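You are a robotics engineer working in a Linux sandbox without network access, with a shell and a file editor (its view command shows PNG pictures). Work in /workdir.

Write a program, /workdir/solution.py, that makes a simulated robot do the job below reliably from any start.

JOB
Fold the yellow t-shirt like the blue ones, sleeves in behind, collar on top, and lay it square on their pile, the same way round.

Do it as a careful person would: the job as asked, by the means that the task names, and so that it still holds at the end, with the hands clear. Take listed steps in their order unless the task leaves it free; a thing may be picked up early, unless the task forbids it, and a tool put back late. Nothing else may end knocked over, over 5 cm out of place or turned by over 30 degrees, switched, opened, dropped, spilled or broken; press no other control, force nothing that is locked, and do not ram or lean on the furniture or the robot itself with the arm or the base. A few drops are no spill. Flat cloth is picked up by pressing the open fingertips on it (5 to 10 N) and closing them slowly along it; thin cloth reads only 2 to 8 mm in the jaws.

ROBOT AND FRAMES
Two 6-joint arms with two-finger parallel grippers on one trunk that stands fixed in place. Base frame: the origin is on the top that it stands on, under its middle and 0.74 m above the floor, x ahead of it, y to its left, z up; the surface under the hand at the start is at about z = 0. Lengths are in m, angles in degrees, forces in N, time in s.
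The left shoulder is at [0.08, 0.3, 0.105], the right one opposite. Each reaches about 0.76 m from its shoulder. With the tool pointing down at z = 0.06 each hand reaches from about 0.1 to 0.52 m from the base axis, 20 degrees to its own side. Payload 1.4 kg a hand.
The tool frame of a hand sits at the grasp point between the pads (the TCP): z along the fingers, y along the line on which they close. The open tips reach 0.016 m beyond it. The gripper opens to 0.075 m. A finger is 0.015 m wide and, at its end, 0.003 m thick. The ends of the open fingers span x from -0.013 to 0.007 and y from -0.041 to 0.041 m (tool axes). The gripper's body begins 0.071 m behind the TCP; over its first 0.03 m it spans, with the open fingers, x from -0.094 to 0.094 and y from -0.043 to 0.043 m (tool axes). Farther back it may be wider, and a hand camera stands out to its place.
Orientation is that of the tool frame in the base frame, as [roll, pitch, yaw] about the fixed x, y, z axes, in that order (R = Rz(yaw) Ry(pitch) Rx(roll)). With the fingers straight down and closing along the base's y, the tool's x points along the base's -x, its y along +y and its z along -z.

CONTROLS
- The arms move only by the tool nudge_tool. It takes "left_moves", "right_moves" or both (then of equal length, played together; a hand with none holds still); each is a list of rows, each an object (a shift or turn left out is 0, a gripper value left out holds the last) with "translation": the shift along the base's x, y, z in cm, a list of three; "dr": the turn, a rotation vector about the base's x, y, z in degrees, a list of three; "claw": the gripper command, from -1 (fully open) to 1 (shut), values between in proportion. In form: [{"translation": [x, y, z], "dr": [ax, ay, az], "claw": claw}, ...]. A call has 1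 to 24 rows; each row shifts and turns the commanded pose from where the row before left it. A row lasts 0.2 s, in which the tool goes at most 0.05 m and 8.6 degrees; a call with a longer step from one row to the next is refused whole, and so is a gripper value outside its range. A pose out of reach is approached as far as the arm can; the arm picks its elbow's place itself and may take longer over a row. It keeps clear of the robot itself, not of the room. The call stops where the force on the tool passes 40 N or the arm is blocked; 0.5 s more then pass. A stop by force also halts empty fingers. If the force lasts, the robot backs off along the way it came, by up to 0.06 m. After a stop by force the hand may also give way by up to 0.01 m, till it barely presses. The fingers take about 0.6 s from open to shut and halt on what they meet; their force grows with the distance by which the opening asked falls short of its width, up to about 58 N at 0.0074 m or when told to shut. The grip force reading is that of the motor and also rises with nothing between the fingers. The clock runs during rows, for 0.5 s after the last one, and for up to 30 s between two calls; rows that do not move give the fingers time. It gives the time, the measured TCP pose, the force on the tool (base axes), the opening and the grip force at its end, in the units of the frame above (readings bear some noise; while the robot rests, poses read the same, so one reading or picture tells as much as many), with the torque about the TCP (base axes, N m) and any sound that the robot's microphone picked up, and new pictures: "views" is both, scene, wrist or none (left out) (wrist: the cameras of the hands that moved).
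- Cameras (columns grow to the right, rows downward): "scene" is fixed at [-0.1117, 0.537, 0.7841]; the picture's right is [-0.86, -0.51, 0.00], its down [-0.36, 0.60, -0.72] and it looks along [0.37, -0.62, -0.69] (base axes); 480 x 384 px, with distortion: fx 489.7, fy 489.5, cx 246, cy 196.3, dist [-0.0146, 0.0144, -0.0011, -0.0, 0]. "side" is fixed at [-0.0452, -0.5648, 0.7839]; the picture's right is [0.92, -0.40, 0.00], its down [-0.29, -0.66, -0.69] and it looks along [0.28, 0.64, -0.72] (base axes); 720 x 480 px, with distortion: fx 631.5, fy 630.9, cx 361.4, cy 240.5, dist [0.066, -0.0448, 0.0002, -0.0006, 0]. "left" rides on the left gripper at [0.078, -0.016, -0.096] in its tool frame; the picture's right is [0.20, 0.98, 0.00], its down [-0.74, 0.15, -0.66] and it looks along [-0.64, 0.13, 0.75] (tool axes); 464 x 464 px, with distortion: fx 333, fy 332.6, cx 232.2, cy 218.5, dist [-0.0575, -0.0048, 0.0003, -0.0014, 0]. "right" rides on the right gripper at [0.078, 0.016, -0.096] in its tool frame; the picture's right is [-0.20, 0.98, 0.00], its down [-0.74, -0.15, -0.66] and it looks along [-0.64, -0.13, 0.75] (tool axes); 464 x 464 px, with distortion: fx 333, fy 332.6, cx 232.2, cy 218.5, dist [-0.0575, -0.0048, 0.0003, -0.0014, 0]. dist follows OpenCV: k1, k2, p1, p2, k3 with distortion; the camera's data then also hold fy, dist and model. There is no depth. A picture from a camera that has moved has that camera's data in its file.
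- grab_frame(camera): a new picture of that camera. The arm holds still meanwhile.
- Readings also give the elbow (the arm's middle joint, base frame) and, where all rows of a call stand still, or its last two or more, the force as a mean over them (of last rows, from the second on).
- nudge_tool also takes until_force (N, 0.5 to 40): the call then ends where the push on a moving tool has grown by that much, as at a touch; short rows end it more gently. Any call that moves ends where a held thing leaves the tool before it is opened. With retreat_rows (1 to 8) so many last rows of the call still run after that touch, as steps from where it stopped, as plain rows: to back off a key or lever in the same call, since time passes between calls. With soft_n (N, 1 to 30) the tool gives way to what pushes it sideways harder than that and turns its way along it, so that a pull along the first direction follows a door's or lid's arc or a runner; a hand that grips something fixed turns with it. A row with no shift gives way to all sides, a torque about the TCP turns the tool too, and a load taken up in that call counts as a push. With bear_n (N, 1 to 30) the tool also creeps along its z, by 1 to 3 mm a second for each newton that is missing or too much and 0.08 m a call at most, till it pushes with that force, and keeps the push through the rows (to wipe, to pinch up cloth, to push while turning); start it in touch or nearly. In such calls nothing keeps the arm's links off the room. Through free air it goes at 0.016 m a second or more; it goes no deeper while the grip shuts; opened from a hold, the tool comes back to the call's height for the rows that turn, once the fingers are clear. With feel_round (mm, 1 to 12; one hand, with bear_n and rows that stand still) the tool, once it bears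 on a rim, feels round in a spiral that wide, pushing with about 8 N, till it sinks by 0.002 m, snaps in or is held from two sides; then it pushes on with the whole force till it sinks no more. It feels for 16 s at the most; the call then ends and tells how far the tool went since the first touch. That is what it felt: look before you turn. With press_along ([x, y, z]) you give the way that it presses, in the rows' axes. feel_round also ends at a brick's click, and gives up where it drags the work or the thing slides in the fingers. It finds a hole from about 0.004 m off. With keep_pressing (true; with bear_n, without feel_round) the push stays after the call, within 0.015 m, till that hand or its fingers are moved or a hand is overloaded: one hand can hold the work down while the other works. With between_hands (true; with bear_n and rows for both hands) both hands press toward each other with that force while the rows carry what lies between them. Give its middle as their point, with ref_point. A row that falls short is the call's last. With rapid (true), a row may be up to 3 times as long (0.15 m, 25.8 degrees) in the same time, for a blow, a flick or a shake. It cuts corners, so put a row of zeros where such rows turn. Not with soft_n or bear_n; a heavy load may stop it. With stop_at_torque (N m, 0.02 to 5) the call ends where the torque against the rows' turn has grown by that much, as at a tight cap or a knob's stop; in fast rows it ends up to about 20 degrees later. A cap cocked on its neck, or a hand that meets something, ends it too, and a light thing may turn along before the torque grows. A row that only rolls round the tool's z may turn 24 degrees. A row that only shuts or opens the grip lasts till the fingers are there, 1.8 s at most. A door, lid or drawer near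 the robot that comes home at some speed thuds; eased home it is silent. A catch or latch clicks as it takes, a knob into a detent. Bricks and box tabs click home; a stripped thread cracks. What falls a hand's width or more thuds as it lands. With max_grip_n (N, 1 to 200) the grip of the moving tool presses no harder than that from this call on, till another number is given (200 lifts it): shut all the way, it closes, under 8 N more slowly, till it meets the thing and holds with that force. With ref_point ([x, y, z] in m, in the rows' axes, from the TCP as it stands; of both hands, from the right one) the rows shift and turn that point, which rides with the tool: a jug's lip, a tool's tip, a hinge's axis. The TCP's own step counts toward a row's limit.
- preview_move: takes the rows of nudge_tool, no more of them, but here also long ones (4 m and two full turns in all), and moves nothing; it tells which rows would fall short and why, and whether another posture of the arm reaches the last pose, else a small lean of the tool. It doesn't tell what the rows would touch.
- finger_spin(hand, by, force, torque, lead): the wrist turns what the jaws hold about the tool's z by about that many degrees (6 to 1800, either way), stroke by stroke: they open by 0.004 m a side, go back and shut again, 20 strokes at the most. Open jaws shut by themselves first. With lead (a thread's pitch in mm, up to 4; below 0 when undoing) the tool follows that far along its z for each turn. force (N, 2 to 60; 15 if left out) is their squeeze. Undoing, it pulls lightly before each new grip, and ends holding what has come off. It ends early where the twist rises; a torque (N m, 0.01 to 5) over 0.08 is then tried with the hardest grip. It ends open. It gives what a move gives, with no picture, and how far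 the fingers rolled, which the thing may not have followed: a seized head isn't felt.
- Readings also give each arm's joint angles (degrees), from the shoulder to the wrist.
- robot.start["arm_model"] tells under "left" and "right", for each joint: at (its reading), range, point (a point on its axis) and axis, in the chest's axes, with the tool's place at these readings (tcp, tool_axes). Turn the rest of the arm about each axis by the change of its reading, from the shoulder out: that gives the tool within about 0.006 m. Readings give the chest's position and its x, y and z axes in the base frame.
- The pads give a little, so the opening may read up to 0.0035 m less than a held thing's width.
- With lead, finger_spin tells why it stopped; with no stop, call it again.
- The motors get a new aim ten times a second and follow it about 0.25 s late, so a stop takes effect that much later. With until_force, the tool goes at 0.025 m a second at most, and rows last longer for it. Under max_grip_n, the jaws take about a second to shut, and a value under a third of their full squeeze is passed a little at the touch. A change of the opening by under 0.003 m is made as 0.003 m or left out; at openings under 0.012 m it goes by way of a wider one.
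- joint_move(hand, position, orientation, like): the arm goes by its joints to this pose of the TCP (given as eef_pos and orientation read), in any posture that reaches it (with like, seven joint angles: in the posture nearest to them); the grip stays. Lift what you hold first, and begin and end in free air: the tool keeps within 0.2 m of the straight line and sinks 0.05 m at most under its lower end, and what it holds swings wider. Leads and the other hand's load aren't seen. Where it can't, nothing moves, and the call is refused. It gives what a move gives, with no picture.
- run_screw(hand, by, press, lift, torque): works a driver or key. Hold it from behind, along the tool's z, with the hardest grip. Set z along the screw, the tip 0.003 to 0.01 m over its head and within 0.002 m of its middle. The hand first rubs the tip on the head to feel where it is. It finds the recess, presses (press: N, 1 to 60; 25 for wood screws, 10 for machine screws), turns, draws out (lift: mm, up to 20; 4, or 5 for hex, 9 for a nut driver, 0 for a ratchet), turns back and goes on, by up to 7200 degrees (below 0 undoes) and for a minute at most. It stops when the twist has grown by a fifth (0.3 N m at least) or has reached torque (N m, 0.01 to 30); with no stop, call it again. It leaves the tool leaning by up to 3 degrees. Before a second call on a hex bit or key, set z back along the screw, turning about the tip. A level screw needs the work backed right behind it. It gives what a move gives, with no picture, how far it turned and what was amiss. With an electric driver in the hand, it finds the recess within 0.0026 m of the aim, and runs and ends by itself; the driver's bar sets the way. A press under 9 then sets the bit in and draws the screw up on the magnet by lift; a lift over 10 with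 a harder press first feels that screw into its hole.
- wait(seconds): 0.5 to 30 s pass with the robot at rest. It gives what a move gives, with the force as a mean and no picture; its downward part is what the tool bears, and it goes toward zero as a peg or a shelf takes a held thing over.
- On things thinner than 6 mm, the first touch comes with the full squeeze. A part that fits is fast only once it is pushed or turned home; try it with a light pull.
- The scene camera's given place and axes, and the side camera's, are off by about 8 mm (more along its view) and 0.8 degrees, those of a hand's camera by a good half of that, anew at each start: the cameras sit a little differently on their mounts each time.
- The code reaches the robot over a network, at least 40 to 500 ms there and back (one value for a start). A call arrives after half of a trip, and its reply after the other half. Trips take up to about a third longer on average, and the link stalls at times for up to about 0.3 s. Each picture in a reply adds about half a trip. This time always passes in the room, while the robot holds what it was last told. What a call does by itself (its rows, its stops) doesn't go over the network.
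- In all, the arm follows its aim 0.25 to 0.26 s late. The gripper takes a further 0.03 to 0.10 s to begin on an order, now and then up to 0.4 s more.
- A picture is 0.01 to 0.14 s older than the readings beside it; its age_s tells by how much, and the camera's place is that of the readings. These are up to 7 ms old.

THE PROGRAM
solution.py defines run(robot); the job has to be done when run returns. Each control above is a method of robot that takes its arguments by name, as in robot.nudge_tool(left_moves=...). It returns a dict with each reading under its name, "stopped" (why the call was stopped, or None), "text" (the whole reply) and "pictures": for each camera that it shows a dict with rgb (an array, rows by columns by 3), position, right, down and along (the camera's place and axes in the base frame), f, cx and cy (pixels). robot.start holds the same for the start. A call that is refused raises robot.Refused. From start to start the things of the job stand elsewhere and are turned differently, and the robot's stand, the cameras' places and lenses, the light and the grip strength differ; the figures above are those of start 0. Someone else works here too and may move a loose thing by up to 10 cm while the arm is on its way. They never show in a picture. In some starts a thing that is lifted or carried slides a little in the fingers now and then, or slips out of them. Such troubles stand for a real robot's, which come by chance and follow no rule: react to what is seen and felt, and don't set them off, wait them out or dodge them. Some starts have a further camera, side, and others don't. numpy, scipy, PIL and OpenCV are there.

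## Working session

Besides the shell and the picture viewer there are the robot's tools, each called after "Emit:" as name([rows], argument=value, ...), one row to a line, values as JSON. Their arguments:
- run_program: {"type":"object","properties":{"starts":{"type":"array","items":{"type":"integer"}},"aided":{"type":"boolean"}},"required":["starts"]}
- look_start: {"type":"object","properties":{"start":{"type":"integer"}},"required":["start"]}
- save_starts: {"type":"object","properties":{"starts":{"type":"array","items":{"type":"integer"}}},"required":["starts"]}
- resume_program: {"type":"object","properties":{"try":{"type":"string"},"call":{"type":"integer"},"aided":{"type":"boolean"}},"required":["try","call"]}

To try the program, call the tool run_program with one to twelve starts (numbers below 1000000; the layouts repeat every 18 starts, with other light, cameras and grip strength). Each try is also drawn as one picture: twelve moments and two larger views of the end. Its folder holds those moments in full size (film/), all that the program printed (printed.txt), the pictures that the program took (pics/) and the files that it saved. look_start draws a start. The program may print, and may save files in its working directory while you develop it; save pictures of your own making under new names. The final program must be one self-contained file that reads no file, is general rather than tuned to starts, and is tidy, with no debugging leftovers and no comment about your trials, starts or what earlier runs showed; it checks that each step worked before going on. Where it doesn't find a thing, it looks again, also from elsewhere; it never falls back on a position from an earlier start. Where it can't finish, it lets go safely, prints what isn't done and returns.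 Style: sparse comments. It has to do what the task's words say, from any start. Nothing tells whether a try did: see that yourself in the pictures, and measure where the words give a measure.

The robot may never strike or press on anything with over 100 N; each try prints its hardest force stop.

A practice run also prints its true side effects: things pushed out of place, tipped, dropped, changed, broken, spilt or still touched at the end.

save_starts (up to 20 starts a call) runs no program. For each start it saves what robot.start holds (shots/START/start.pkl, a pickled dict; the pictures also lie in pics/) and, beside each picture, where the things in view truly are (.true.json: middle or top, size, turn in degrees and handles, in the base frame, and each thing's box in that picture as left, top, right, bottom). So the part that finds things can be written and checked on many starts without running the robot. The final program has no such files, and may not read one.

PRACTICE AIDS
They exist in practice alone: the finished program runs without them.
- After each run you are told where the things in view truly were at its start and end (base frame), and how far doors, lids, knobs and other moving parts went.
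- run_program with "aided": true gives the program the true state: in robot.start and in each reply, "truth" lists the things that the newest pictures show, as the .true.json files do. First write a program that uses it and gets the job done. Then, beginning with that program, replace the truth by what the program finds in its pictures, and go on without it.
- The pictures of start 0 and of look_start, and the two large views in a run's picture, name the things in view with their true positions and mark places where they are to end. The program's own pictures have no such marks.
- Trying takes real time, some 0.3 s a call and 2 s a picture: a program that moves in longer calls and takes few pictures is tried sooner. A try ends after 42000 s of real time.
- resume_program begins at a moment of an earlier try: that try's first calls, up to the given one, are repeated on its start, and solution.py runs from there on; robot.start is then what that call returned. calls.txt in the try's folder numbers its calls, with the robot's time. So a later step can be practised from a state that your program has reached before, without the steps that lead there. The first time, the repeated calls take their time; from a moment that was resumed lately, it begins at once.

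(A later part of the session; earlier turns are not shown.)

```bash
cd /workdir; cat src/d_rig.py src/f_room.py
```

```text
# The robot. Postures are kept as true joint angles; the calibrated errors are taken off when commanding.

OPEN, READY, SHUT = -1., -.2, 1.
BITE = .025
# Ways of letting go: the fingers' lean, their opening, and how far they then move out and up.
SWEEP, SHORT_SWEEP, WITHDRAW = (0, READY, .04, .002), (0, .1, .035, .004), (.55, .25, .035, .02)


class Grasp:
    """A pinch at the cloth's edge, with one finger outside it and one on it. Given a level, it presses no deeper."""

    def __init__(self, edge, inward, level=None, creep=.005):
        self.edge, self.inward, self.level, self.slack = edge, inward, level, 0.
        self.opened, self.pinched, self.held = (edge + t * inward for t in (.009, .009 + creep, BITE))


def rows_between(Q):
    """Shifts and turns of both hands from each posture to the next."""
    poses = [forward(h, Q[:, 6 * i:6 * i + 6]) for i, h in enumerate(HANDS)]
    return (np.array([np.diff(p, axis=0) for p, _, _ in poses]),
            np.array([Rot.from_matrix(R[1:] @ R[:-1].transpose(0, 2, 1)).as_rotvec(degrees=True) for _, R, _ in poses]))


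def moves(Q, claws):
    return {h + '_moves': [dict(translation=(100 * d).tolist(), dr=w.tolist(), claw=float(np.clip(c, -1, 1)))
                           for d, w, c in zip(*rows)] for h, *rows in zip(HANDS, *rows_between(Q), np.transpose(claws))}


class Rig:
    def __init__(self, robot):
        self.robot, self.reply = robot, robot.start
        self.errors = {h: np.zeros(15) for h in HANDS}
        self.claws = np.full(2, OPEN)
        self.pile, self.marks, self.adrift, self.margin = None, None, False, MARGIN
        self.sync()
        self.lookouts = [self.overhead_postures(h) for h in HANDS]

    def offsets(self):
        return np.concatenate([JOINT_DOUBT * self.errors[h][:6] for h in HANDS])

    def readings(self):
        return np.concatenate([np.delete(self.reply[h + '_joint angles'], 2) for h in HANDS])

    def sync(self):
        self.commanded = self.readings()

    def posture(self):
        return self.commanded + self.offsets()

    def shift(self, h):
        return .004 * self.errors[h][6:9]

    def ground(self, p, spread=0.):
        """Height of what lies within `spread` of the places p, with a soft edge."""
        if self.pile is None:
            return 0 * p[..., 0]
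        return Pile.HEIGHT * np.clip((spread - self.pile.outside(p)) / (.003 + .6 * spread) + .5, 0, 1)

    def skim(self, p):
        """The place p, raised where open fingers would brush the pile."""
        return at(p, max(p[2], (Pile.HEIGHT + .018) * np.clip((.06 - self.pile.outside(p)) / .012, 0, 1)))

    def hazard(self, edge, inward):
        """From 0 to 1 as the fingers of a pinch come near the pile's side or near other things."""
        room = np.array([self.pile.outside(edge + t * inward) for t in (-.014, .01, .031)])
        astride = np.minimum(hinge(.036 - room.min(0)), hinge(room.max(0) + .028)) / .012
        return np.maximum(astride.clip(0, 1), lookup(self.clutter, edge))

    def play(self, steps, views='none'):
        """Runs steps of (posture, claws, metres a row, least rows). False if the robot stopped on the way."""
        Q, claws = [self.commanded], [self.claws]
        for goal, grip, pace, count in steps:
            while True:
                part = np.linspace(Q[-1], goal - self.offsets(), count + 1)
                shifts, turns = rows_between(part)
                if dist(shifts, 0).max() <= pace and dist(turns, 0).max() <= 8.5:
                    break
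                count += 1
            Q += list(part[1:])
            claws += list(np.linspace(claws[-1], claws[-1] if grip is None else grip, count + 1)[1:])
        for first in range(0, len(Q) - 1, 24):
            last = min(first + 24, len(Q) - 1)
            self.reply = self.robot.nudge_tool(views=views if last == len(Q) - 1 else 'none',
                                               **moves(np.array(Q[first:last + 1]), claws[first + 1:last + 1]))
            self.commanded, self.claws = Q[last], claws[last]
            short = 'out of reach' in self.reply['text']
            if short or self.reply['stopped']:
                self.margin = min(self.margin + .003 * short, .021)
                self.sync()
                self.adrift = True
                return False
        return True

    def route(self, goal, claws=None):
        return [(q, claws, .049, 1) for q in transit(self, self.posture(), goal)]

    def pose_for_pictures(self, goal):
        return self.play(self.route(goal, [OPEN, OPEN]) + [(goal, None, .01, 2)], views='wrist')

    def let_go(self):
        """Opens both hands and lifts them clear."""
        self.play([(self.posture(), [OPEN, OPEN], .02, 1)])
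        for wider in (.008, .016, .03):
            q = self.posture()
            keys = {h: np.array([key(at(p, max(p[2], .12)))]) for h, p in zip(HANDS, tips(q))}
            if self.play([(refine(self, q[None], keys, (q, None), wider=wider)[0][0], None, .025, 1)]):
                break

    def reset(self):
        """After a stop the commanded pose is in doubt, so it is set anew."""
        for i, h in enumerate(HANDS):
            q = self.commanded[6 * i:6 * i + 6]
            p, R, _ = forward(h, q)
            try:
                self.reply = self.robot.joint_move(hand=h, position=p.tolist(), like=np.insert(q, 2, 0).tolist(),
                                                   orientation=Rot.from_matrix(R).as_euler('xyz', True).tolist())
            except self.robot.Refused:
                continue
        self.adrift = False

    def stops(self, h, grasp, path, release):
        """Place, jaw direction, kind of key and lean of one hand, from above its pinch to above its release."""
        z = press = grasp.level
        if z is None:
            z = self.ground(grasp.held)
            press = z - np.clip(.05 * dist(grasp.edge, foot(h)[:2]), .01, .02)
        a, b, (lean, _, out, up) = grasp.opened, grasp.pinched, release
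        *way, (last, inward) = [(self.skim(p), jaws) for p, jaws in path]
        away = self.skim(last - at(out * inward, -up))
        pinch = [(at(a, z + .09), LOOSE), (at(a, z + .028), PINCH), (at(a, press + .004), PINCH), (at(b, press), PINCH),
                 (at(b, z + .022), LOOSE)]
        parting = [(last, RELEASE), (last - at(.004 * inward), RELEASE), (away, LOOSE), (away + .09 * UP, LOOSE)]
        stops = ([(p, grasp.inward, kind) for p, kind in pinch] + [(*stop, LOOSE) for stop in way]
                 + [(p, inward, kind) for p, kind in parting])
        return [(*stop, at(lean * inward) * (i > len(stops) - 6)) for i, stop in enumerate(stops)]

    def plan(self, grasps, path, release):
        """Postures for pinching the cloth, taking it along the path and letting go. None if the arms can't."""
        if any(g.level is None and self.hazard(g.edge, g.inward) >= 1 for g in grasps.values()):
            return None
        stops = {h: self.stops(h, g, [stop[h] for stop in path], release) for h, g in grasps.items()}
        places = np.array([[stop[0] - self.shift(h) for stop in stops[h]] for h in stops])
        close = len(grasps) == 2 and dist(*places[:, 3]) < .18
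        towards, weights = close * unit(places[::-1] - places), SIDE_BY_SIDE if close else APART
        places[:, 5:] -= .004 * towards[:, 5:]
        keys = {h: [key(p, jaws, weights[kind], lean + .3 * d - UP)
                    for (_, jaws, kind, lean), p, d in zip(stops[h], places[i], towards[i])] for i, h in enumerate(stops)}
        Q, keys, cost = solve(self, keys, np.arange(5, 4 + len(path)), close)
        keys = np.array([keys[h] for h in grasps])
        p, R = map(np.array, zip(*(forward(h, q)[:2] for h, q in zip(HANDS, np.split(Q, 2, 1)) if h in grasps)))
        got, wanted = aimed(p, R, keys), keys[..., :3]
        miss, strain = dist(got, wanted).max(0), abs(dist(got[0], got[-1]) - dist(wanted[0], wanted[-1]))[5:-2]
        faults = (miss[[2, 3, -4]].max() / .007, miss.max() / .04, strain.max() / (.012 if close else .025),
                  abs(R[:, 3, 2, 1]).max() / .13, leaning(R[:, 3]).max() / .63, abs(np.diff(Q, axis=0)).max() / 60,
                  1.1 - 100 * clearance(self, between(Q)))
        log('plan', {h: (g.edge, np.degrees(angle(g.inward)).round().item()) for h, g in grasps.items()}, 'cost %.0f' % cost, 'faults', np.round(faults, 2), 'at', miss.argmax(), 'OK' if max(faults) < 1 else 'NO')
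        return Q if max(faults) < 1 else None

    def handle(self, hands, Q, release, pace, turn_back):
        """Carries out a plan. Gives the hands that kept their hold to the end, or None if a pinch caught nothing."""
        ready, shut, opened = ([c if h in hands else OPEN for h in HANDS] for c in (READY, SHUT, release[1]))
        pinched = (self.play(self.route(Q[0], ready) + [(Q[1], None, .04, 1)])
                   and self.play([(Q[2], None, .015, 1), (Q[3], shut, .01, 5), (Q[3] + .05 * (Q[4] - Q[3]), None, .01, 2),
                                  (Q[4], None, .02, 1)]))
        if not pinched or self.holding(hands) != hands:
            log('MISSED')
            self.let_go()
            return None
        way = [(q, None, pace, 1) for q in Q[5:-4]] + [(Q[-4], None, .02, 2)]
        parting = [(Q[-3], opened, .01, 3), (Q[-2], None, .014, 1), (Q[-1], None, .04, 1)]
        if self.play(way):
            self.margin = MARGIN
            if not self.play(parting):
                self.let_go()
            return hands
        log('LOST')
        kept = self.holding(hands)
        done = dist(tips(Q[5:-3]), tips(self.posture())).sum(-1).argmin()
        self.claws = np.where([h in kept for h in HANDS], SHUT, OPEN)
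        back = [(q, None, pace, 1) for q in Q[done + 4:3:-1]]
        if not self.play(back if turn_back else way[done + 1:] + parting) or turn_back:
            self.let_go()
        return kept if kept != hands else ()

    def holding(self, hands):
        return tuple(h for h in hands if .0008 < self.reply[h + '_opening'] < .02)

    def view(self, name):
        if name not in self.reply['pictures']:
            self.reply = self.robot.grab_frame(camera=name)
        view = View(name, self.reply)
        view.eye, view.axes = view.corrected(np.zeros(6), self.errors[name])
        if self.marks:
            register(view, self.marks, self.errors[name])
        return view

    def overhead_postures(self, h):
        """Postures in which the hand's camera looks down from high up, with that camera's place and axes."""
        Q = np.array([(a, b, c, 80, d, e) for a, (b, c), d, e in product(
            range(-50, 61, 10), ((-38, 86), (-26, 82), (-12, 76), (3, 66), (17, 50)), range(42, 139, 8),
            (-108, -75, 75, 108))])
        view = View(h, self.robot.start)
        p0, R0, _ = forward(h, view.joints)
        p, R, joints = forward(h, Q)
        eyes, axes = p + R @ ((view.eye - p0) @ R0), view.axes @ R0 @ R.transpose(0, 2, 1)
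        parts = balls(h, p, R, joints)
        good = (eyes[:, 2] > .42) & (axes[:, 2, 2] < -.8) & (gaps_to_body(parts).min(-1) > .03)
        return Q[good], eyes[good], axes[good], parts[good], view

    def best_lookout(self, points, earlier):
        """The pair of overhead postures that adds most to what has been seen of the points."""
        ranked, now = [], self.posture().reshape(2, 6)
        counts = sum(lookup(v.overhead()[1], points) for v in earlier) + np.zeros(len(points))
        for (Q, eyes, axes, parts, view), q in zip(self.lookouts, now):
            d = at(points) - eyes[:, None]
            X = d @ axes.transpose(0, 2, 1)
            uv = (X[..., :2] / X[..., 2:].clip(.05) * view.lens[0] + view.lens[2:]).astype(int).clip(0, 463)
            free = np.pad(cv2.erode(view.open, np.ones((21, 21), np.uint8))[10:-10, 10:-10], 10)
            shown = free[uv[..., 1], uv[..., 0]] * (-unit(d)[..., 2])
            effort = abs(Q - q).max(-1) / 5000 + sum(hinge(.1 - dist(eyes, v.eye)) for v in earlier)
            top = np.argsort(effort - (shown / (1 + counts)).mean(-1))[:90]
            ranked.append((Q[top], shown[top], parts[top], effort[top]))
        (Qa, a, parts_a, effort_a), (Qb, b, parts_b, effort_b) = ranked
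        worth = (1 - np.exp(-1.5 * (counts + a[:, None] + b))).mean(-1) - effort_a[:, None] - effort_b
        worth -= gaps_between(parts_a[:, None], parts_b).min(-1) < .05
        i, j = np.unravel_index(worth.argmax(), worth.shape)
        return np.r_[Qa[i], Qb[j]]

    def look(self, region, earlier=()):
        """Two pictures from above that show as much as they can of the region."""
        stride = max(1, int(np.sqrt(region.sum() / 500)))
        points = GRID[::stride, ::stride][region[::stride, ::stride]]
        for _ in range(3):
            if self.pose_for_pictures(self.best_lookout(points, earlier)):
                break
        views = [self.view(h) for h in HANDS]
        if self.adrift:
            self.reset()
        return views

    def survey(self):
        """Calibrates the arms and cameras, and finds the table and the pile."""
        views = [View(name, self.robot.start) for name in self.robot.start['pictures']]
        region = (dist(GRID, (.25, 0)) < .45) & (GRID[..., 0] > .06) & (GRID[..., 0] < .62)
        above = self.look(region)
        above += self.look(region, above)
        for y, jaws in ((.17, (1, .3)), (.2, (-.7, 1))):
            keys = {h: [key((.27, y * s, .2), (jaws[0], jaws[1] * s), lean=(0, .35 * s, -1))] for h, s in SIDE.items()}
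            self.pose_for_pictures(solve(self, keys)[0][0])
            views += [self.view(h) for h in HANDS]
        self.errors = calibrate(views + above)
        self.marks = [np.concatenate(part) for part in zip(*map(landmarks, above))]
        self.table = table_top(views + above)
        self.clutter = morph(clutter(views + above), cv2.MORPH_DILATE, .03)
        for tries in range(4):
            pile = Pile(above, self.table)
            log('PILE score %.2f shown %.2f' % (pile.score, pile.shown), pile.middle, pile.way)
            if pile.score > .38 - .05 * tries and pile.shown > .95 - .08 * tries:
                self.pile = pile
                return above
            above += self.look(morph(pile.mask, cv2.MORPH_DILATE, .12) if pile.mask.any() else self.table, above)
        raise Unfinished('the pile of blue t-shirts was not found')


# Choosing where on the table to work.

FOLD, STRIP = .087, .37
PACKET = np.array([.172, .189])


def lay_frames():
    """Every way to lay a held edge down: its middle, its direction from right to left, and the way the cloth trails."""
    x, y, a, s = (g.ravel() for g in np.meshgrid(np.arange(.06, .6, .02), np.arange(-.44, .45, .02),
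                                                 np.radians(np.arange(-30, 211, 10)), (1, -1)))
    return Frame(np.c_[x, y], heading(a), s[:, None] * across(heading(a)))


def best_frames(frames, cost, within):
    """The cheapest frames, each clearly apart from those before it."""
    limit, cost = cost.min() + within, cost.copy()
    for _ in range(5):
        i = cost.argmin()
        if cost[i] < limit:
            yield i
        cost[dist(frames.origin, frames.origin[i]) + .25 * dist(frames.v, frames.v[i]) < .08] = np.inf


def lattice(width, first, last):
    return list(product(np.linspace(-.5, .5, 5) * width, np.linspace(first, last, 7)))


def swing(start, end):
    """How far the line from the right hand to the left one turns without the arms crossing."""
    return wrap(angle(end) - np.pi / 2) - wrap(angle(start) - np.pi / 2)


def laying_turns(grasps, frame):
    """How far the hands swing round each other in a lay, and for each the jaws' last direction and their turn."""
    two = len(grasps) == 2
    turn = swing(grasps['left'].held - grasps['right'].held, frame.u) if two else 0
    jaws = {h: unit(frame.direction((-.7 * SIDE[h] * two, 1))) for h in grasps}
    return turn, jaws, {h: turn + wrap(angle(jaws[h]) - angle(g.inward) - turn, np.pi) for h, g in grasps.items()}


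def laying_cost(frames, grasps, span, length):
    turn, jaws, twists = laying_turns(grasps, frames)
    ends = {h: frames((SIDE[h] * span / 2, 0)) for h in grasps}
    starts = {h: p + (length + .02) * frames.v for h, p in ends.items()}
    cost = sum(holding_cost(tuple(grasps), [ends[h] - t * jaws[h] for h in grasps], jaws.values()) for t in (0, .04)) / 2
    for h, g in grasps.items():
        r = dist(starts[h], foot(h)[:2])
        cost += (hinge(r - .58) / .03) ** 2 + (hinge(.24 - r) / .03) ** 2 + (hinge(.07 - starts[h][:, 0]) / .03) ** 2
        cost += .3 * wrist_turn(h, g.held, g.inward, ends[h], twists[h])
    return cost + (crossing_cost(*starts.values()) + .3 * turn ** 2 if len(grasps) == 2 else 0)


class Halving:
    """Folding a strip's collar over onto its hem, after towing the strip along the table by one of its ends."""
    SHIFTS = .035 * np.arange(-7, 6)

    def __init__(self, strip, length, shift):
        self.shift, self.line = shift, length / 2 + .015
        self.towed = strip if shift < 0 else upright(strip((0, length)), -strip.v)
        self.collar = upright(strip((0, length + shift)), -strip.v)
        self.packet = upright(self.collar((0, self.line + .013)), -strip.v)


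class Room:
    """How well each place suits the folding, given the table, what lies on it and the arms' reach."""

    def __init__(self, rig):
        self.pile = rig.pile
        self.unfit = blur(600 * hinge(.01 - depth_in(rig.table)) + 25 * rig.ground(GRID, .015) / Pile.HEIGHT
                          + 40 * (TO_STAND < 0) + 150 * rig.clutter, 4)
        landing = {s: solve(rig, {h: [key(at(self.pile.frame((-s * SIDE[h] * PAIR / 2, v)), z), self.pile.way, SIDE_BY_SIDE[kind])
                                 for v, z, kind in ((.13, .25, LOOSE), (0, .14, LOOSE), (-.085, .06, RELEASE))]
                             for h in HANDS}, close=True)[2] for s in (1, -1)}
        self.landing = {s: min(.5 * (cost - min(landing.values())), 80) for s, cost in landing.items()}
        log('LANDING', landing)
        x, y, a = np.meshgrid(np.arange(.14, .58, .015), np.arange(-.39, .4, .015), np.arange(24) * np.pi / 12, indexing='ij')
        sites = upright(np.stack([x, y], -1) - CENTRE[1] * heading(a), heading(a))
        cost = self.folding_cost(sites)
        cost = ndimage.gaussian_filter(cost.clip(0, cost.min() + 120), (.8, .8, .45), mode=('nearest', 'nearest', 'wrap'))
        self.sites, self.costs = (part[cost < cost.min() + 70] for part in (sites, cost))

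    def avoid(self, shirt):
        self.costs += 20 * (dist(self.sites(CENTRE), shirt(CENTRE)) + .2 * dist(self.sites.v, shirt.v) < .06)

    def floor(self, frame, points):
        return np.mean([lookup(self.unfit, frame(p)) for p in points], 0)

    def crowding(self, p, room):
        return np.clip((room - self.pile.outside(p)) / .001, 0, 40)

    def folding_cost(self, shirt):
        """How hard it is to fold a t-shirt that lies in this frame and to bring it to the pile."""
        cost = 2 * self.floor(shirt, lattice(.2, -.03, .4)) + self.floor(shirt, along(OUTLINE, .08))
        for s in (1, -1):
            ends = [POINTS[name, s][0] - (s * .012, 0) for name in ('hem', 'cuff')]
            places, folded = [shirt(p) for p in ends], [shirt((2 * s * FOLD - u, v)) for u, v in ends]
            cost = cost + easiest((places, [shirt.u] * 2), (folded, [shirt.u] * 2))
            cost = cost + sum(np.minimum(self.crowding(p, .06), 15 + hinge(self.pile.outside(p) + .035) / .001) for p in places)
        return cost + np.min([self.halving_cost(Halving(shirt, STRIP, shift)) for shift in Halving.SHIFTS], 0)

    def pair_costs(self, end, *stations):
        """Costs of holding an end at places along the strip, with the left hand on the left and on the right."""
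        cost = sum(self.crowding(end((u, v)), .045 if v else .055) for u in (-.07, .07) for v, _ in stations)
        return [cost + sum(weight * pair_cost(end((0, v + .012)), s * end.v) for v, weight in stations) for s in (1, -1)]

    def towing_costs(self, how):
        return self.pair_costs(how.towed, (0, 1), (-abs(how.shift), .3))

    def doubling_costs(self, how):
        return self.pair_costs(how.collar, (0, 1), (how.line, .1), (2 * how.line - .025, .4))

    def carrying_costs(self, packet):
        turns = {s: angle(s * self.pile.way) - angle(s * packet.v) for s in (1, -1)}
        return [pair_cost(packet((0, .012)), s * packet.v) + self.landing[s] + turn ** 2 + (hinge(abs(turn) - 2.4) / .13) ** 2
                for s, turn in turns.items()]

    def halving_cost(self, how):
        cost = np.minimum(*self.doubling_costs(how)) + np.minimum(*self.carrying_costs(how.packet))
        if how.shift:
            cost = cost + 10 + 10 * (how.shift > 0) + 20 * abs(how.shift) + np.minimum(*self.towing_costs(how))
        return cost + 3 * self.floor(how.packet, lattice(.2, 0, .2))
```

```bash
cd /workdir; cat src/e_shirt.py dev/x7.py dev/devlog.py dev/use.py dev/rp.py mk2.sh
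```

```text
# The t-shirt. Its own coordinates run across from the middle and up from the hem.

HALF = np.array([(.143, 0), (.143, .215), (.185, .205), (.228, .285), (.125, .348), (.048, .383), (0, .372)])
OUTLINE = symmetric(HALF)
BODY = np.delete(OUTLINE, [2, 3, 9, 10], 0)
CENTRE = np.array([0, .19])
HEM_CORNER, CUFF, PRINT = HALF[0], HALF[3], np.array([0, .232])
POINTS = {(name, s): (HALF[i] * (s, 1), unit(inward) * (s, 1)) for s in (1, -1) for name, i, inward in (
    ('hem', 0, (-1, 1)), ('cuff', 3, (-7, -2)), ('shoulder', 4, (-1, -2)), ('neck', 5, (0, -1)))}
SHEET = np.array([.33, 0])


def rim(mask):
    contours = cv2.findContours(mask.astype(np.uint8), cv2.RETR_EXTERNAL, cv2.CHAIN_APPROX_NONE)[0]
    return ORIGIN + CELL * max(contours, key=len)[:, 0, ::-1]


def mirrored(p, on, normal):
    return p - 2 * ((p - on) @ normal) * normal


IN_SHIRT, IN_BODY = (depth_in(fill(polygon - CENTRE + SHEET)) for polygon in (OUTLINE, BODY))
STITCHES = np.vstack([along(OUTLINE, .03), OUTLINE]) - CENTRE
BULKS = GRID[::20, ::20][IN_SHIRT[::20, ::20] > 0] - SHEET
SURE = np.where(lookup(IN_BODY, STITCHES + SHEET) > -.015, 1, .5)


def cover(p, normal, offset):
    """How far inside the cloth from the other side of a fold a point of the t-shirt lies."""
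    p = p - CENTRE
    return lookup(IN_SHIRT, p - 2 * (p @ normal - offset) * normal + SHEET)


def exposure(p, normal, offset):
    return .02 if abs((p - CENTRE) @ normal - offset) < .03 else -cover(p, normal, offset)


class Shape:
    """What the cameras show of the t-shirt from above, and how each point of its rim could be pinched."""

    def __init__(self, rig, views, height=None):
        maps = [Colours(v, height or rig.ground(GRID) + .005) for v in views]
        self.seen = sum(m.seen for m in maps)
        votes = sum((m.yellow > .22) & m.seen for m in maps)
        against = sum((m.yellow <= .22) & (m.light > 3.1) & m.seen for m in maps)
        mask = (votes > 0) & (against <= self.seen // 4) & morph(rig.table, cv2.MORPH_DILATE, .1)
        mask = largest(morph(morph(mask, cv2.MORPH_OPEN, .002), cv2.MORPH_CLOSE, .004))
        self.mask = ndimage.binary_fill_holes(mask)
        self.points, self.depth = GRID[self.mask], depth_in(self.mask)
        self.area = len(self.points) * CELL ** 2
        self.hidden = (self.seen == 0) & (self.depth > -.01)
        reds = [GRID[morph((m.red > .5) & (m.light > 2.8) & m.seen & (self.depth > .004), cv2.MORPH_OPEN, .002)] for m in maps]
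        reds = [red.mean(0) for red in reds if len(red) > max(25, .6 * max(map(len, reds)))]
        self.print = np.mean(reds, 0) if reds else None
        blue = (sum((m.blue > 0) & m.seen for m in maps) > .3 * self.seen) & (rig.pile.outside(GRID) > .02)
        self.printed = bool(reds) or morph(blue & (self.depth > .01), cv2.MORPH_OPEN, .002).sum() > 15
        plain = [m.seen & (self.depth > .012) & (m.yellow > .22) for m in maps]
        shading = sum(abs(blur(m.light, 1.5, k) - blur(m.light, 6, k)) * k for m, k in zip(maps, plain))
        self.wrinkles = shading.sum() / (np.sum(plain) + 1)
        if self.area:
            self.rim, self.middle = rim(self.mask), self.points.mean(0)
            soft = blur(self.mask, 10)
            self.bluntness = lookup(soft, self.rim)
            self.inward = unit(lookup(np.stack(np.gradient(soft), -1), self.rim))
            self.risk, self.deeper = .1 * rig.hazard(self.rim, self.inward), 0.

    def shun(self, places):
        for p in places:
            self.risk += .03 * (dist(self.rim, p) < .025)

    def grasp(self, cost, bias=0.):
        """The pinch at the point of the rim that costs least."""
        i = (cost + self.risk).argmin()
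        inward = unit(self.inward[i] + bias)
        return Grasp(self.rim[i] + self.deeper * inward, inward)

    def grasp_tip(self, near, out, within=.04, bias=0.):
        """The pinch near a place at the point that stands out farthest in a direction."""
        return self.grasp(2 * hinge(dist(self.rim, near) - within) - (self.rim - near) @ out, bias)

    def grasp_pair(self, frame, apart, deeper=0.):
        """Two pinches side by side on the edge on which the frame stands, the left one first."""
        u, v = frame.own(self.points).T
        return [Grasp(frame((x, v[abs(u - x) < .008].min(initial=.03) + self.deeper + deeper)), frame.v)
                for x in np.array([-.5, .5]) * (apart - .5 * self.deeper)]


class Lie:
    """The t-shirt's outline, shrunk by wrinkles and with at most one fold, fitted to a shape."""

    def __init__(self, shape, anchors=()):
        self.shape, rng = shape, np.random.default_rng(0)
        self.edge = shape.rim[np.linspace(0, len(shape.rim) - 1, 56).astype(int)]
        self.anchors = list(anchors) + [(PRINT, shape.print)] * (shape.print is not None)
        turns = np.radians(range(0, 360, 12))
        X = np.array([(0, 0, a, b, d, .97, .97) for a, b, d in product(turns, turns, (0, .03, .06, .09, .12, .16))]
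                     + [(0, 0, a, 0, .3, s, s) for a in turns for s in (.88, .97)])
        seeds = []
        for x in X[np.argsort(self.misfit(X, .03))[:600]]:
            if all(abs(wrap(x[2] - x[3] - s[2] + s[3])) > .4 or abs(x[4] - s[4]) > .05 for s in seeds):
                seeds.append(x)
        X = np.array(seeds[:24])
        for spread in .88 ** np.arange(28):
            trials = X[:, None] + spread * rng.normal(size=(len(X), 60, 7)) * (.012, .012, .12, .15, .018, .025, .025)
            trials[:, 0] = X
            trials[..., 3:5] *= np.where(trials[..., 4:5] < 0, -1, 1)
            cost = self.misfit(trials, .015 + .015 * spread)
            X = trials[np.arange(len(X)), cost.argmin(1)][np.argsort(cost.min(1))[:max(4, int(34 * spread))]]
        self.error = self.misfit(X[0], .015)
        self.origin, self.turn, self.normal, self.offset, self.size = (a[0] for a in self.unpack(X[0]))
        self.flap = ((BULKS * self.size) @ self.normal > self.offset).mean()
        self.unfolded = self.flap < .12
        self.offset = .3 if self.unfolded else self.offset
        self.known = self.error < .012 + .5 * np.clip(shape.area - .06, 0, .009) and shape.area > .056
        v = heading(self.turn + np.pi / 2)
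        self.frame = upright(self.origin - v * CENTRE[1] * self.size[1], v)

    def unpack(self, X):
        X = X[..., None, :]
        normal, offset, turn, size = heading(X[..., 3]), X[..., 4], X[..., 2] - X[..., 3], X[..., 5:]
        beyond = dot(BULKS, normal) - offset
        alone = 1 - .5 * (lookup(IN_SHIRT, BULKS - 2 * beyond[..., None] * normal + SHEET) > 0)
        middle = ((BULKS - 2 * hinge(beyond)[..., None] * normal) * alone[..., None]).sum(-2) / alone.sum(-1)[..., None]
        return self.shape.middle + X[..., :2] - rotated(middle[..., None, :], turn), turn, normal, offset, size

    def misfit(self, X, scale):
        origin, turn, normal, offset, size = self.unpack(X)

        def laid(p):
            p = p * size
            return origin + rotated(p - 2 * hinge(dot(p, normal) - offset)[..., None] * normal, turn)

        def loss(e):
            return np.log1p((e / scale) ** 2).mean(-1)

        p = rotated(self.edge - origin, -turn)
        room = offset - dot(p, normal)
        both = p / size + SHEET, (p + 2 * room[..., None] * normal) / size + SHEET
        shirt, body = (np.minimum(room, np.maximum(*(lookup(f, q) for q in both))) for f in (IN_SHIRT, IN_BODY))
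        total = loss(np.maximum(hinge(-shirt) + .5 * hinge(shirt), body)) + loss(.11 * (size[..., 0, :] - 1))
        total += loss(hinge(-lookup(self.shape.depth, laid(STITCHES))) * SURE)
        if self.anchors:
            own, places = np.moveaxis(self.anchors, 1, 0)
            total += .15 * np.minimum(*(loss(hinge(dist(laid(own * (s, 1) - CENTRE), places) - .03)) for s in (1, -1)))
        return scale * np.sqrt(total)

    def place(self, p):
        p = (p - CENTRE) * self.size
        return self.origin + rotated(p - 2 * hinge(p @ self.normal - self.offset)[..., None] * self.normal, self.turn)

    def roughness(self):
        """Under 1 if the t-shirt lies flat enough to be folded."""
        frame = upright(self.origin - CENTRE[1] * self.frame.v, self.frame.v)
        lacking = [-lookup(self.shape.depth, frame(p * (s, 1))) / most
                   for p, most in ((HEM_CORNER, .03), (CUFF, .055)) for s in (1, -1)]
        return max(self.error / .0085, self.flap / .07, self.shape.wrinkles / .038, (.118 - self.shape.area) / .009,
                   (1 - self.size.min()) / .06, *lacking)

    def face(self):
        """1 if the main part lies front up, -1 if front down, 0 if that can't be told."""
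        beyond = (PRINT - CENTRE) @ self.normal - self.offset
        if abs(beyond) < .03 or not self.shape.printed and cover(PRINT, self.normal, self.offset) > -.015:
            return 0
        return (1 if self.shape.printed else -1) * (1 if beyond < 0 else -1)

    def grasp(self, name):
        """A grasp at a named point, the point of the t-shirt that it holds and the doubt of that; None if not free."""
        own, inward = POINTS[name]
        place = self.place(own)
        grasp = self.shape.grasp_tip(place, unit(place - self.place(own + .01 * inward)))
        off, held = dist(grasp.edge, place), own + BITE * inward
        if off > .06 or exposure(own + .015 * inward, self.normal, self.offset) < .01:
            return None
        slip = rotated(grasp.held - self.place(held), -self.turn)
        if (held - CENTRE) @ self.normal > self.offset:
            slip = mirrored(slip, 0, self.normal)
        slip = slip - inward * min(slip @ inward, 0)
        return grasp, held + (.9 if self.unfolded else .5) * slip, (300 if self.unfolded else 100) * hinge(off - .015)


class Box:
    """The rectangle that folded cloth fills, with a frame on the middle of the edge opposite the collar."""

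    def __init__(self, shape, way):
        self.shape = shape
        self.middle, self.way, self.size = fit_box(shape.points, way)
        self.frame = upright(self.middle - self.way * self.size[1] / 2, self.way)
        self.filled = shape.area / self.size.prod()
        self.jut = (abs(upright(self.middle, self.way).own(shape.rim)) - self.size / 2).max()
        u, v = self.frame.own(shape.points).T
        rows = [u[abs(v - y) < .005] for y in np.arange(.025, self.size[1] - .045, .01)]
        self.sides = np.array([(-row.min(initial=0), row.max(initial=0)) for row in rows] or [(0, 0)])
        self.crooked = np.ptp(self.sides, axis=0).max()

    def roughness(self, size):
        """Under 1 if the cloth fills a rectangle of about this size with nothing sticking out."""
        return max(*abs(self.size - size) / .024, (1 - self.filled) / .11, self.jut / .015)

    def unevenness(self):
        """Under 1 if the cloth lies in a straight strip with both its sides folded in."""
        return max(abs(self.size[0] - .16) / .018, abs(self.size[1] - STRIP) / .03, self.crooked / .022)

    def off_centre(self):
        """How far the print lies from the middle line, if it shows below the collar."""
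        if self.shape.print is None:
            return np.inf
        u, v = self.frame.own(self.shape.print)
        return abs(u) if v < .1 else np.inf


CAP = 165 * 60
STRICT = 1.25
VARIANT = dict(half=(WITHDRAW, SHORT_SWEEP)[START // 18 % 2])


def report(job, box, *more):
    pile = job.rig.pile
    log('PACKET', pile.frame.own(box.middle), box.size, 'turn %.0f filled %.2f jut %.3f crooked %.3f wrinkles %.0f' % (np.degrees(wrap(angle(box.way) - angle(pile.way))), box.filled, box.jut, box.crooked, 1000 * job.shape.wrinkles),
        'rough %.2f' % box.roughness(PACKET), *more, 'print', job.shape.print is not None and box.frame.own(job.shape.print))


def note(job, views, shape):
    job.count = getattr(job, 'count', -1) + 1
    t = true_shirt(job.rig)
    log('NOTE', job.count, 'views', len(views), 'hidden', shape.hidden.sum(), 'cpu %.0f' % time.process_time(), t and (t['lies_open'], t['top_z']))
    dump('step%d' % job.count, job.rig, views, anchors=job.anchors, released=job.released, centre=shape.middle, clutter=np.packbits(job.rig.clutter), all=job.rig.reply.get('truth'),
         grasps=job.grasps and {h: (g.edge, g.inward) for h, g in job.grasps.items()})


def timed(perform):
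    def call(job, *a, **kw):
        if time.time() - T0 > CAP + 1500 * getattr(job, 'folding', 0):
            raise Unfinished('time')
        return perform(job, *a, **kw)
    return call


def marked(f, value):
    def call(job, *a):
        job.folding = value
        return f(job, *a)
    return call


def alternating(f):
    def call(job, *a):
        job.sides = getattr(job, 'sides', START) + 1
        job.lead = (0, .7)[job.sides % 2]
        return f(job, *a)
    return call


def again(f):
    def call(job):
        f(job)
        log('ON PILE OK')
        print('neat at', job.moves)
        if time.time() - T0 < CAP - 2400 and job.moves < 40 and 'f_start' not in os.getcwd():
            raise Untidy('practice')
    return call


Job.perform, Job.fold_in_half, Job.spread = timed(Job.perform), marked(Job.fold_in_half, 1), marked(Job.spread, 0)
Job.hang_by_side, Job.inspect = alternating(Job.hang_by_side), again(Job.inspect)


def run(robot):
    job = Job(Spy(robot))
    try:
        job.work()
        print('done', job.moves)
    except Unfinished as why:
        print(why)
    except Exception:
        import traceback
        log(traceback.format_exc())
        print(traceback.format_exc()[-300:])


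import os, pickle, time
LOG = open('log.txt', 'w', buffering=1)
START = int(os.getcwd().split('start')[-1].split('_')[0]) if 'start' in os.getcwd() else 0
np.set_printoptions(suppress=True, linewidth=190, precision=3)
T0 = time.time()


def log(*a):
    print(*a, file=LOG)


def true_shirt(rig):
    return next((t for t in rig.reply.get('truth', []) if 'yellow' in t['name']), None)


def dump(name, rig, views, **more):
    vs = [dict(v.__dict__, rgb=cv2.imencode('.png', v.rgb)[1], open=np.packbits(v.open)) for v in views]
    pickle.dump(dict(views=vs, truth=true_shirt(rig), errors=rig.errors, table=np.packbits(rig.table), commanded=rig.commanded,
                     pile=rig.pile and (rig.pile.middle, rig.pile.way), **more), open(name + '.pkl', 'wb'))


class Spy:
    def __init__(s, robot):
        s.robot, s.start, s.Refused = robot, robot.start, robot.Refused

    def __getattr__(s, name):
        def call(**kw):
            t = time.time()
            if name == 'nudge_tool' and kw.get('views') == 'none' and any(r['claw'] > -.5 for h in HANDS for r in kw.get(h + '_moves', [])[-1:]) and 'f_start' not in os.getcwd():
                kw['views'] = 'both'
            r = getattr(s.robot, name)(**kw)
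            if name == 'preview_move' and 'every' not in r['text']:
                log('  PREVIEW', r['text'][:230])
            if name == 'joint_move':
                log('  JOINT MOVE', np.array(kw['position']), r[kw['hand'] + '_eef_pos'], r['clock'])
            if name == 'nudge_tool':
                log('  %4.0f +%3.0fs t=%.1f n=%d' % (t - T0, time.time() - t, r['clock'], len(kw.get('left_moves') or kw.get('right_moves'))),
                    *['%s %s F%s op %.4f %.0f' % (h[0], np.array(r[h + '_eef_pos']), np.round(r[h + '_wrist_force']).astype(int), r[h + '_opening'], r[h + '_grip_force']) for h in HANDS],
                    r['stopped'] or '', *[l[:200] for l in r['text'].split('\n') if 'reach' in l or 'sound' in l])
            return r
        return call
import glob,sys,pickle,json,time,os
for f in sorted(glob.glob('/workdir/src/[a-y]*.py')): exec(compile(open(f).read(),f,'exec'))
sys.path.insert(0,'/workdir/dev')
from mont import mont
np.set_printoptions(suppress=True,linewidth=190,precision=3)
def show(im): return np.ascontiguousarray(im[::-1,::-1,::-1])
def px(p): return (np.array(GRID.shape[1::-1])-1-cells(p)[...,::-1]).round().astype(np.int32)
def edge(im,mask,col):
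    cv2.drawContours(im,cv2.findContours(np.ascontiguousarray(mask[::-1,::-1]).astype(np.uint8),cv2.RETR_LIST,cv2.CHAIN_APPROX_NONE)[0],-1,col,1)
def truth(s):
    T={}
    for c in ('side','scene','left','right'):
        try:
            for t in json.load(open(f'/workdir/shots/{s}/pics/000_{c}.true.json'))['things']: T[(t['name'],tuple(t['centre']))]=t
        except Exception: pass
    return list(T.values())
def true_pile(s): return max([t for t in truth(s) if 'blue' in t['name']],key=lambda t:t['centre'][2])
def undump(f):
    d=pickle.load(open(f,'rb')); V=[]
    for x in d['views']:
        v=View.__new__(View); v.__dict__.update(x); v.rgb=cv2.imdecode(x['rgb'],1); v.open=np.unpackbits(x['open'])[:v.rgb[...,0].size].reshape(v.rgb.shape[:2]); V.append(v)
        if v.name in HANDS: v.backlash=backlash(v.name,v.joints)
    rig=Rig.__new__(Rig); rig.errors=d['errors']; rig.table=np.unpackbits(d['table'])[:GRID[...,0].size].reshape(GRID.shape[:2])>0
    rig.pile=Pile.__new__(Pile); rig.pile.middle,rig.pile.way=d['pile'][:2]; rig.pile.frame=upright(*d['pile'][:2])
    rig.clutter=np.unpackbits(d['clutter'])[:rig.table.size].reshape(rig.table.shape)>0 if 'clutter' in d else rig.table&False
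    return rig,V,d
def fused(V,z):
    o=[v.overhead(z) for v in V]; w=[(cv2.distanceTransform(m.astype(np.uint8),2,3).clip(0,8)*(-unit(at(GRID)-v.eye)[...,2])**12)[...,None]**2 for (a,m),v in zip(o,V)]
    g=[110/np.median(a[m][:,1]) for a,m in o]
    return np.clip(sum(a*k*x for (a,m),k,x in zip(o,w,g))/(sum(w)+1e-12),0,255).astype(np.uint8)
def crop(im,c,r=.29):
    x,y=px(np.array(c)); n=int(r/CELL); im=np.pad(im,((n,n),(n,n),(0,0))); return np.ascontiguousarray(im[y:y+2*n,x:x+2*n])
def mark(im,t):
    if t:
        for p,col in zip(t['own_corners']+[t['neck']],[(0,0,255),(0,0,255),(255,0,0),(255,0,0),(0,160,0)]): cv2.circle(im,tuple(px(np.array(p)).tolist()),3,col,-1)
"""replay helpers: a Job built from a dump"""
exec(open('/workdir/dev/use.py').read())
import re
LINES=[]
log=lambda *a:LINES.append(' '.join(map(str,a)))
report=lambda *a:None
VARIANT=dict(half=WITHDRAW); STRICT=1
class Done(Exception): pass
ROOMS={}
def logs(run,s): return open(f'/workdir/runs/{run}_start{s}/log.txt').read().split('NOTE ')[1:]
def job_at(run,s,n,height=None,room=True):
    rig,V,d=undump(f'/workdir/runs/{run}_start{s}/step{n}.pkl'); rig.commanded=d['commanded']; rig.margin=MARGIN
    job=Job.__new__(Job); job.rig=rig; job.moves=job.misses=job.lays=job.drapes=job.repeats=0; job.lead=.6; job.shunned=[]; job.released=d['released']; job.anchors=d['anchors']; job.history=[]
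    job.shape=Shape(rig,V,height); job.V=V; job.d=d; job.place=job.shape.middle
    if room:
        if (run,s) not in ROOMS: ROOMS[run,s]=Room(rig)
        job.room=ROOMS[run,s]
    def handle(hands,Q,*a,**k):
        rig.Q=Q; raise Done
    rig.handle=handle
    return job
def until_done(f,*a):
    try: return f(*a)
    except Done: return 'acted'
def dense(Q,n=20): return np.vstack([np.linspace(a,b,n,endpoint=False) for a,b in zip(Q,Q[1:])]+[Q[-1:]])
def worst(rig,Q):
    D=dense(Q)-rig.offsets(); a,b=body('left',D[:,:6]),body('right',D[:,6:]); G=dist(a[:,:,None],b[:,None])-RADII[:,None]-RADII; k,i,j=np.unravel_index(G.argmin(),G.shape)
    return 'gap %.3f at %.2f of %d balls %d %d'%(G.min(),k/20,len(Q),i,j)
#!/bin/sh
cd /workdir; if [ $# -gt 0 ]; then cat src/[a-y]*.py dev/devlog.py "$@" > solution.py; else cat src/*.py > solution.py; fi; python3 -m py_compile solution.py
```

```bash
cd /workdir; grep -n "^def \|^class \|    def " src/c_cam.py; sed -n '/^def landmarks/,/^def table_top/p' src/c_cam.py | head -70; sed -n '/^class Frame/,/^def fit_box/p' src/c_cam.py | head -70; cat dev/c73.py | head -40; cat dev/ed.py
```

```text
15:def cells(p):
19:def lookup(field, p):
24:def fill(*polygons):
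31:def morph(mask, op, radius):
36:def depth_in(mask):
42:def largest(mask):
47:def blur(a, sigma, weight=None):
53:def backlash(h, q):
60:class View:
61:    def __init__(self, name, reply):
83:    def corrected(self, own, arm=None):
93:    def pixels(self, P):
101:    def warp(self, image, P):
105:    def overhead(self, z=0.):
111:    def rays(self, p):
116:def grain(view):
127:def landmarks(view):
136:def pair_up(a, b):
155:def calibrate(views):
166:    def poses(x):
170:    def misfit(flat):
176:    def errors(x):
192:def register(view, marks, arm):
199:    def errors(own):
206:def table_top(views):
221:class Colours:
224:    def __init__(self, view, z):
235:def clutter(views):
243:class Frame:
246:    def __init__(self, origin, u, v):
249:    def __call__(self, p):
252:    def __getitem__(self, i):
255:    def direction(self, d):
258:    def own(self, p):
262:def upright(origin, v):
266:def fit_box(points, way):
275:def nearby(origin, v, reach, turn):
281:def symmetric(half):
285:def along(polygon, step):
291:def folded_pattern():
301:class Pile:
305:    def __init__(self, views, table, before=None):
315:        def search(middle, way, reach, turn):
332:    def outside(self, p):
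336:    def apart(self, other):
def landmarks(view):
    lines, wood = grain(view)
    sift = cv2.SIFT_create(2500, contrastThreshold=.03, edgeThreshold=25)
    points, looks = sift.detectAndCompute(np.clip(128 + 50 * lines, 0, 255).astype(np.uint8),
                                          morph(wood, cv2.MORPH_ERODE, .004).astype(np.uint8))
    data = np.array([(*k.pt[::-1], np.radians(k.angle), np.log(k.size)) for k in points]).reshape(-1, 4)
    return ORIGIN + CELL * data[:, :2], looks, data[:, 2], data[:, 3]


def pair_up(a, b):
    if min(len(a[0]), len(b[0])) < 15:
        return None
    unlike = (a[1] ** 2).sum(1)[:, None] + (b[1] ** 2).sum(1) - 2 * a[1] @ b[1].T
    for axis in range(2):
        unlike[abs(a[0][:, axis, None] - b[0][:, axis]) > .11] = np.inf
    j = unlike.argmin(1)
    i = np.nonzero((unlike.argmin(0)[j] == np.arange(len(j))) & (unlike.min(1) < 300 ** 2)
                   & (abs(wrap(a[2] - b[2][j])) < .45) & (abs(a[3] - b[3][j]) < .4))[0]
    if len(i) < 15:
        return None
    _, agree = cv2.findHomography(a[0][i], b[0][j[i]], cv2.RANSAC, .004, maxIters=4000)
    if agree is None or agree.sum() < max(14, .15 * len(i)):
        return None
    i = i[agree.ravel() > 0]
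    i = i[np.linspace(0, len(i) - 1, min(len(i), 40)).astype(int)]
    return a[0][i], b[0][j[i]]


def calibrate(views):
    """Bundle adjustment on the table's grain. Returns each arm's errors and moves the views to their true places."""
    marks = [landmarks(v) for v in views]
    links = []
    for i, j in combinations(np.argsort([v.eye[2] for v in views]), 2):
        pair = pair_up(marks[i], marks[j])
        if pair is not None:
            links.append((np.full(len(pair[0]), i), np.full(len(pair[0]), j), views[i].rays(pair[0]),
                          views[j].rays(pair[1])))
    x = np.zeros(30 + 6 * len(views))

    def poses(x):
        arms = dict(zip(HANDS, x[:30].reshape(2, 15)))
        return [v.corrected(own, arms.get(v.name)) for v, own in zip(views, x[30:].reshape(-1, 6))]

    def misfit(flat):
        eyes, axes = flat[:, :3], flat[:, 3:].reshape(-1, 3, 3)
        d = np.einsum('ni,nij->nj', near_rays, axes[near])
        X = np.einsum('nij,nj->ni', axes[far], eyes[near] - d * eyes[near, 2:] / d[:, 2:] - eyes[far])
        return X[:, :2] / X[:, 2:] - far_rays[:, :2]

    def errors(x):
        return misfit(np.array([np.r_[eye, axes.ravel()] for eye, axes in poses(x)]))

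    if links:
        near, far, near_rays, far_rays = map(np.concatenate, zip(*links))
        for i, spread in enumerate((.05, .02, .01, .005, .003, .003, .003)):
            e = errors(x)
            if i in (0, 2):
                J = np.stack([errors(x + d) - e for d in .01 * np.eye(len(x))], -1).reshape(-1, len(x)) / .01
            w = np.repeat(1 / (spread ** 2 + (e ** 2).sum(1) / 2), 2)
            x = x - np.linalg.solve((J.T * w) @ J + np.eye(len(x)), (J.T * w) @ e.ravel() + x)
    for v, (eye, axes) in zip(views, poses(x)):
        v.eye, v.axes = eye, axes
    return dict(zip(HANDS, x[:30].reshape(2, 15)))


def register(view, marks, arm):
    """Takes up the play of the joints by fitting a hand camera's view to the known grain of the table."""
    pair = pair_up(landmarks(view), marks)
    if pair is None:
        return
class Frame:
    """Axes on the table; also takes arrays of them."""

    def __init__(self, origin, u, v):
        self.origin, self.u, self.v = origin, u, v

    def __call__(self, p):
        return self.origin + self.direction(p)

    def __getitem__(self, i):
        return Frame(self.origin[i], self.u[i], self.v[i])

    def direction(self, d):
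        return d[0] * self.u + d[1] * self.v

    def own(self, p):
        return (p - self.origin) @ np.array([self.u, self.v]).T


def upright(origin, v):
    return Frame(origin, -across(v), v)


def fit_box(points, way):
exec(open('/workdir/dev/use.py').read())
rows=[]
for f in sorted(glob.glob('/tmp/lays_021_*.pkl')):
    for n,x in pickle.load(open(f,'rb')).items():
        Q=x['Q']
        if Q is None or not x['after'] or not x['before']: continue
        T=tips(Q); line=unit(T[:,0,:2]-T[:,1,:2]); top=T[:,:,2].mean(1).argmax(); tw=[]; ln=[]; gp=[]
        sheet=np.array([T[:,0]*u+T[:,1]*(1-u)-d*UP for u in np.linspace(-.1,1.1,7) for d in np.linspace(.05,.4,8)]).transpose(1,0,2); sheet[...,2]=sheet[...,2].clip(0)
        for i,h in enumerate(HANDS):
            p,R,j=forward(h,Q[:,6*i:6*i+6]); y=R[:,:,1]; a=np.degrees(np.unwrap(2*(angle(y[:,:2])-angle(line)))/2); a-=a[3]; tw.append(a[-4]); ln.append(np.degrees(leaning(R[top])))
            gp.append(gaps(body(h,Q[:,6*i:6*i+6])[:,8:],RADII[8:],sheet,np.zeros(56)).min(-1)[8:-6].min())
        pole=(gaps(sheet,0,POLE[:,:3],POLE[:,3]).min(-1)[8:-4].min()); base=gap_to_bases(sheet).min(-1)[8:-4].min()
        k=x['hemhand']; B=x['before']; oc=np.array(B['own_corners'])[:,:2]; G=[x['grasps'][h] for h in HANDS]
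        dh=dist(oc[:2],G[k][0]).min(); dc=dist(oc[2:],G[1-k][0]).min()
        swing_=np.degrees(np.unwrap(angle(line))); fr=x['frame']; st=fr['origin']+.43*fr['v']
        rows.append((x['after']['lies_open'],'%s.%-2d %.2f>%.2f'%(f[-7:-4],n,B['lies_open'],x['after']['lies_open']),'off %3.0f %3.0f'%(1000*dh,1000*dc),'twist %4.0f %4.0f'%(tw[k],tw[1-k]),'lean %2.0f %2.0f'%(ln[k],ln[1-k]),'gap %3.0f pole %3.0f base %3.0f'%(1000*min(gp),1000*pole,1000*base),'swing %4.0f'%(swing_[-4]-swing_[3]),'sp %3.0f'%(1000*x['span']),'%.1f %.0f'%(x['lead'],x['slant']),'dir %4.0f'%np.degrees(angle(fr['v']))))
for r in sorted(rows): print(*r[1:])
def sub(f,a,b,n=1):
    s=open(f).read(); assert s.count(a)>=1,(f,a); assert n==0 or s.count(a)==n,(f,a,s.count(a)); open(f,'w').write(s.replace(a,b))
def between(f,a,b,new):
    s=open(f).read(); i=s.index(a); j=s.index(b,i) if b else len(s); open(f,'w').write(s[:i]+new+s[j:])
A,B,C,D,E,R,G=['/workdir/src/%s.py'%n for n in 'a_kin b_plan c_cam d_rig e_shirt f_room g_job'.split()]
```

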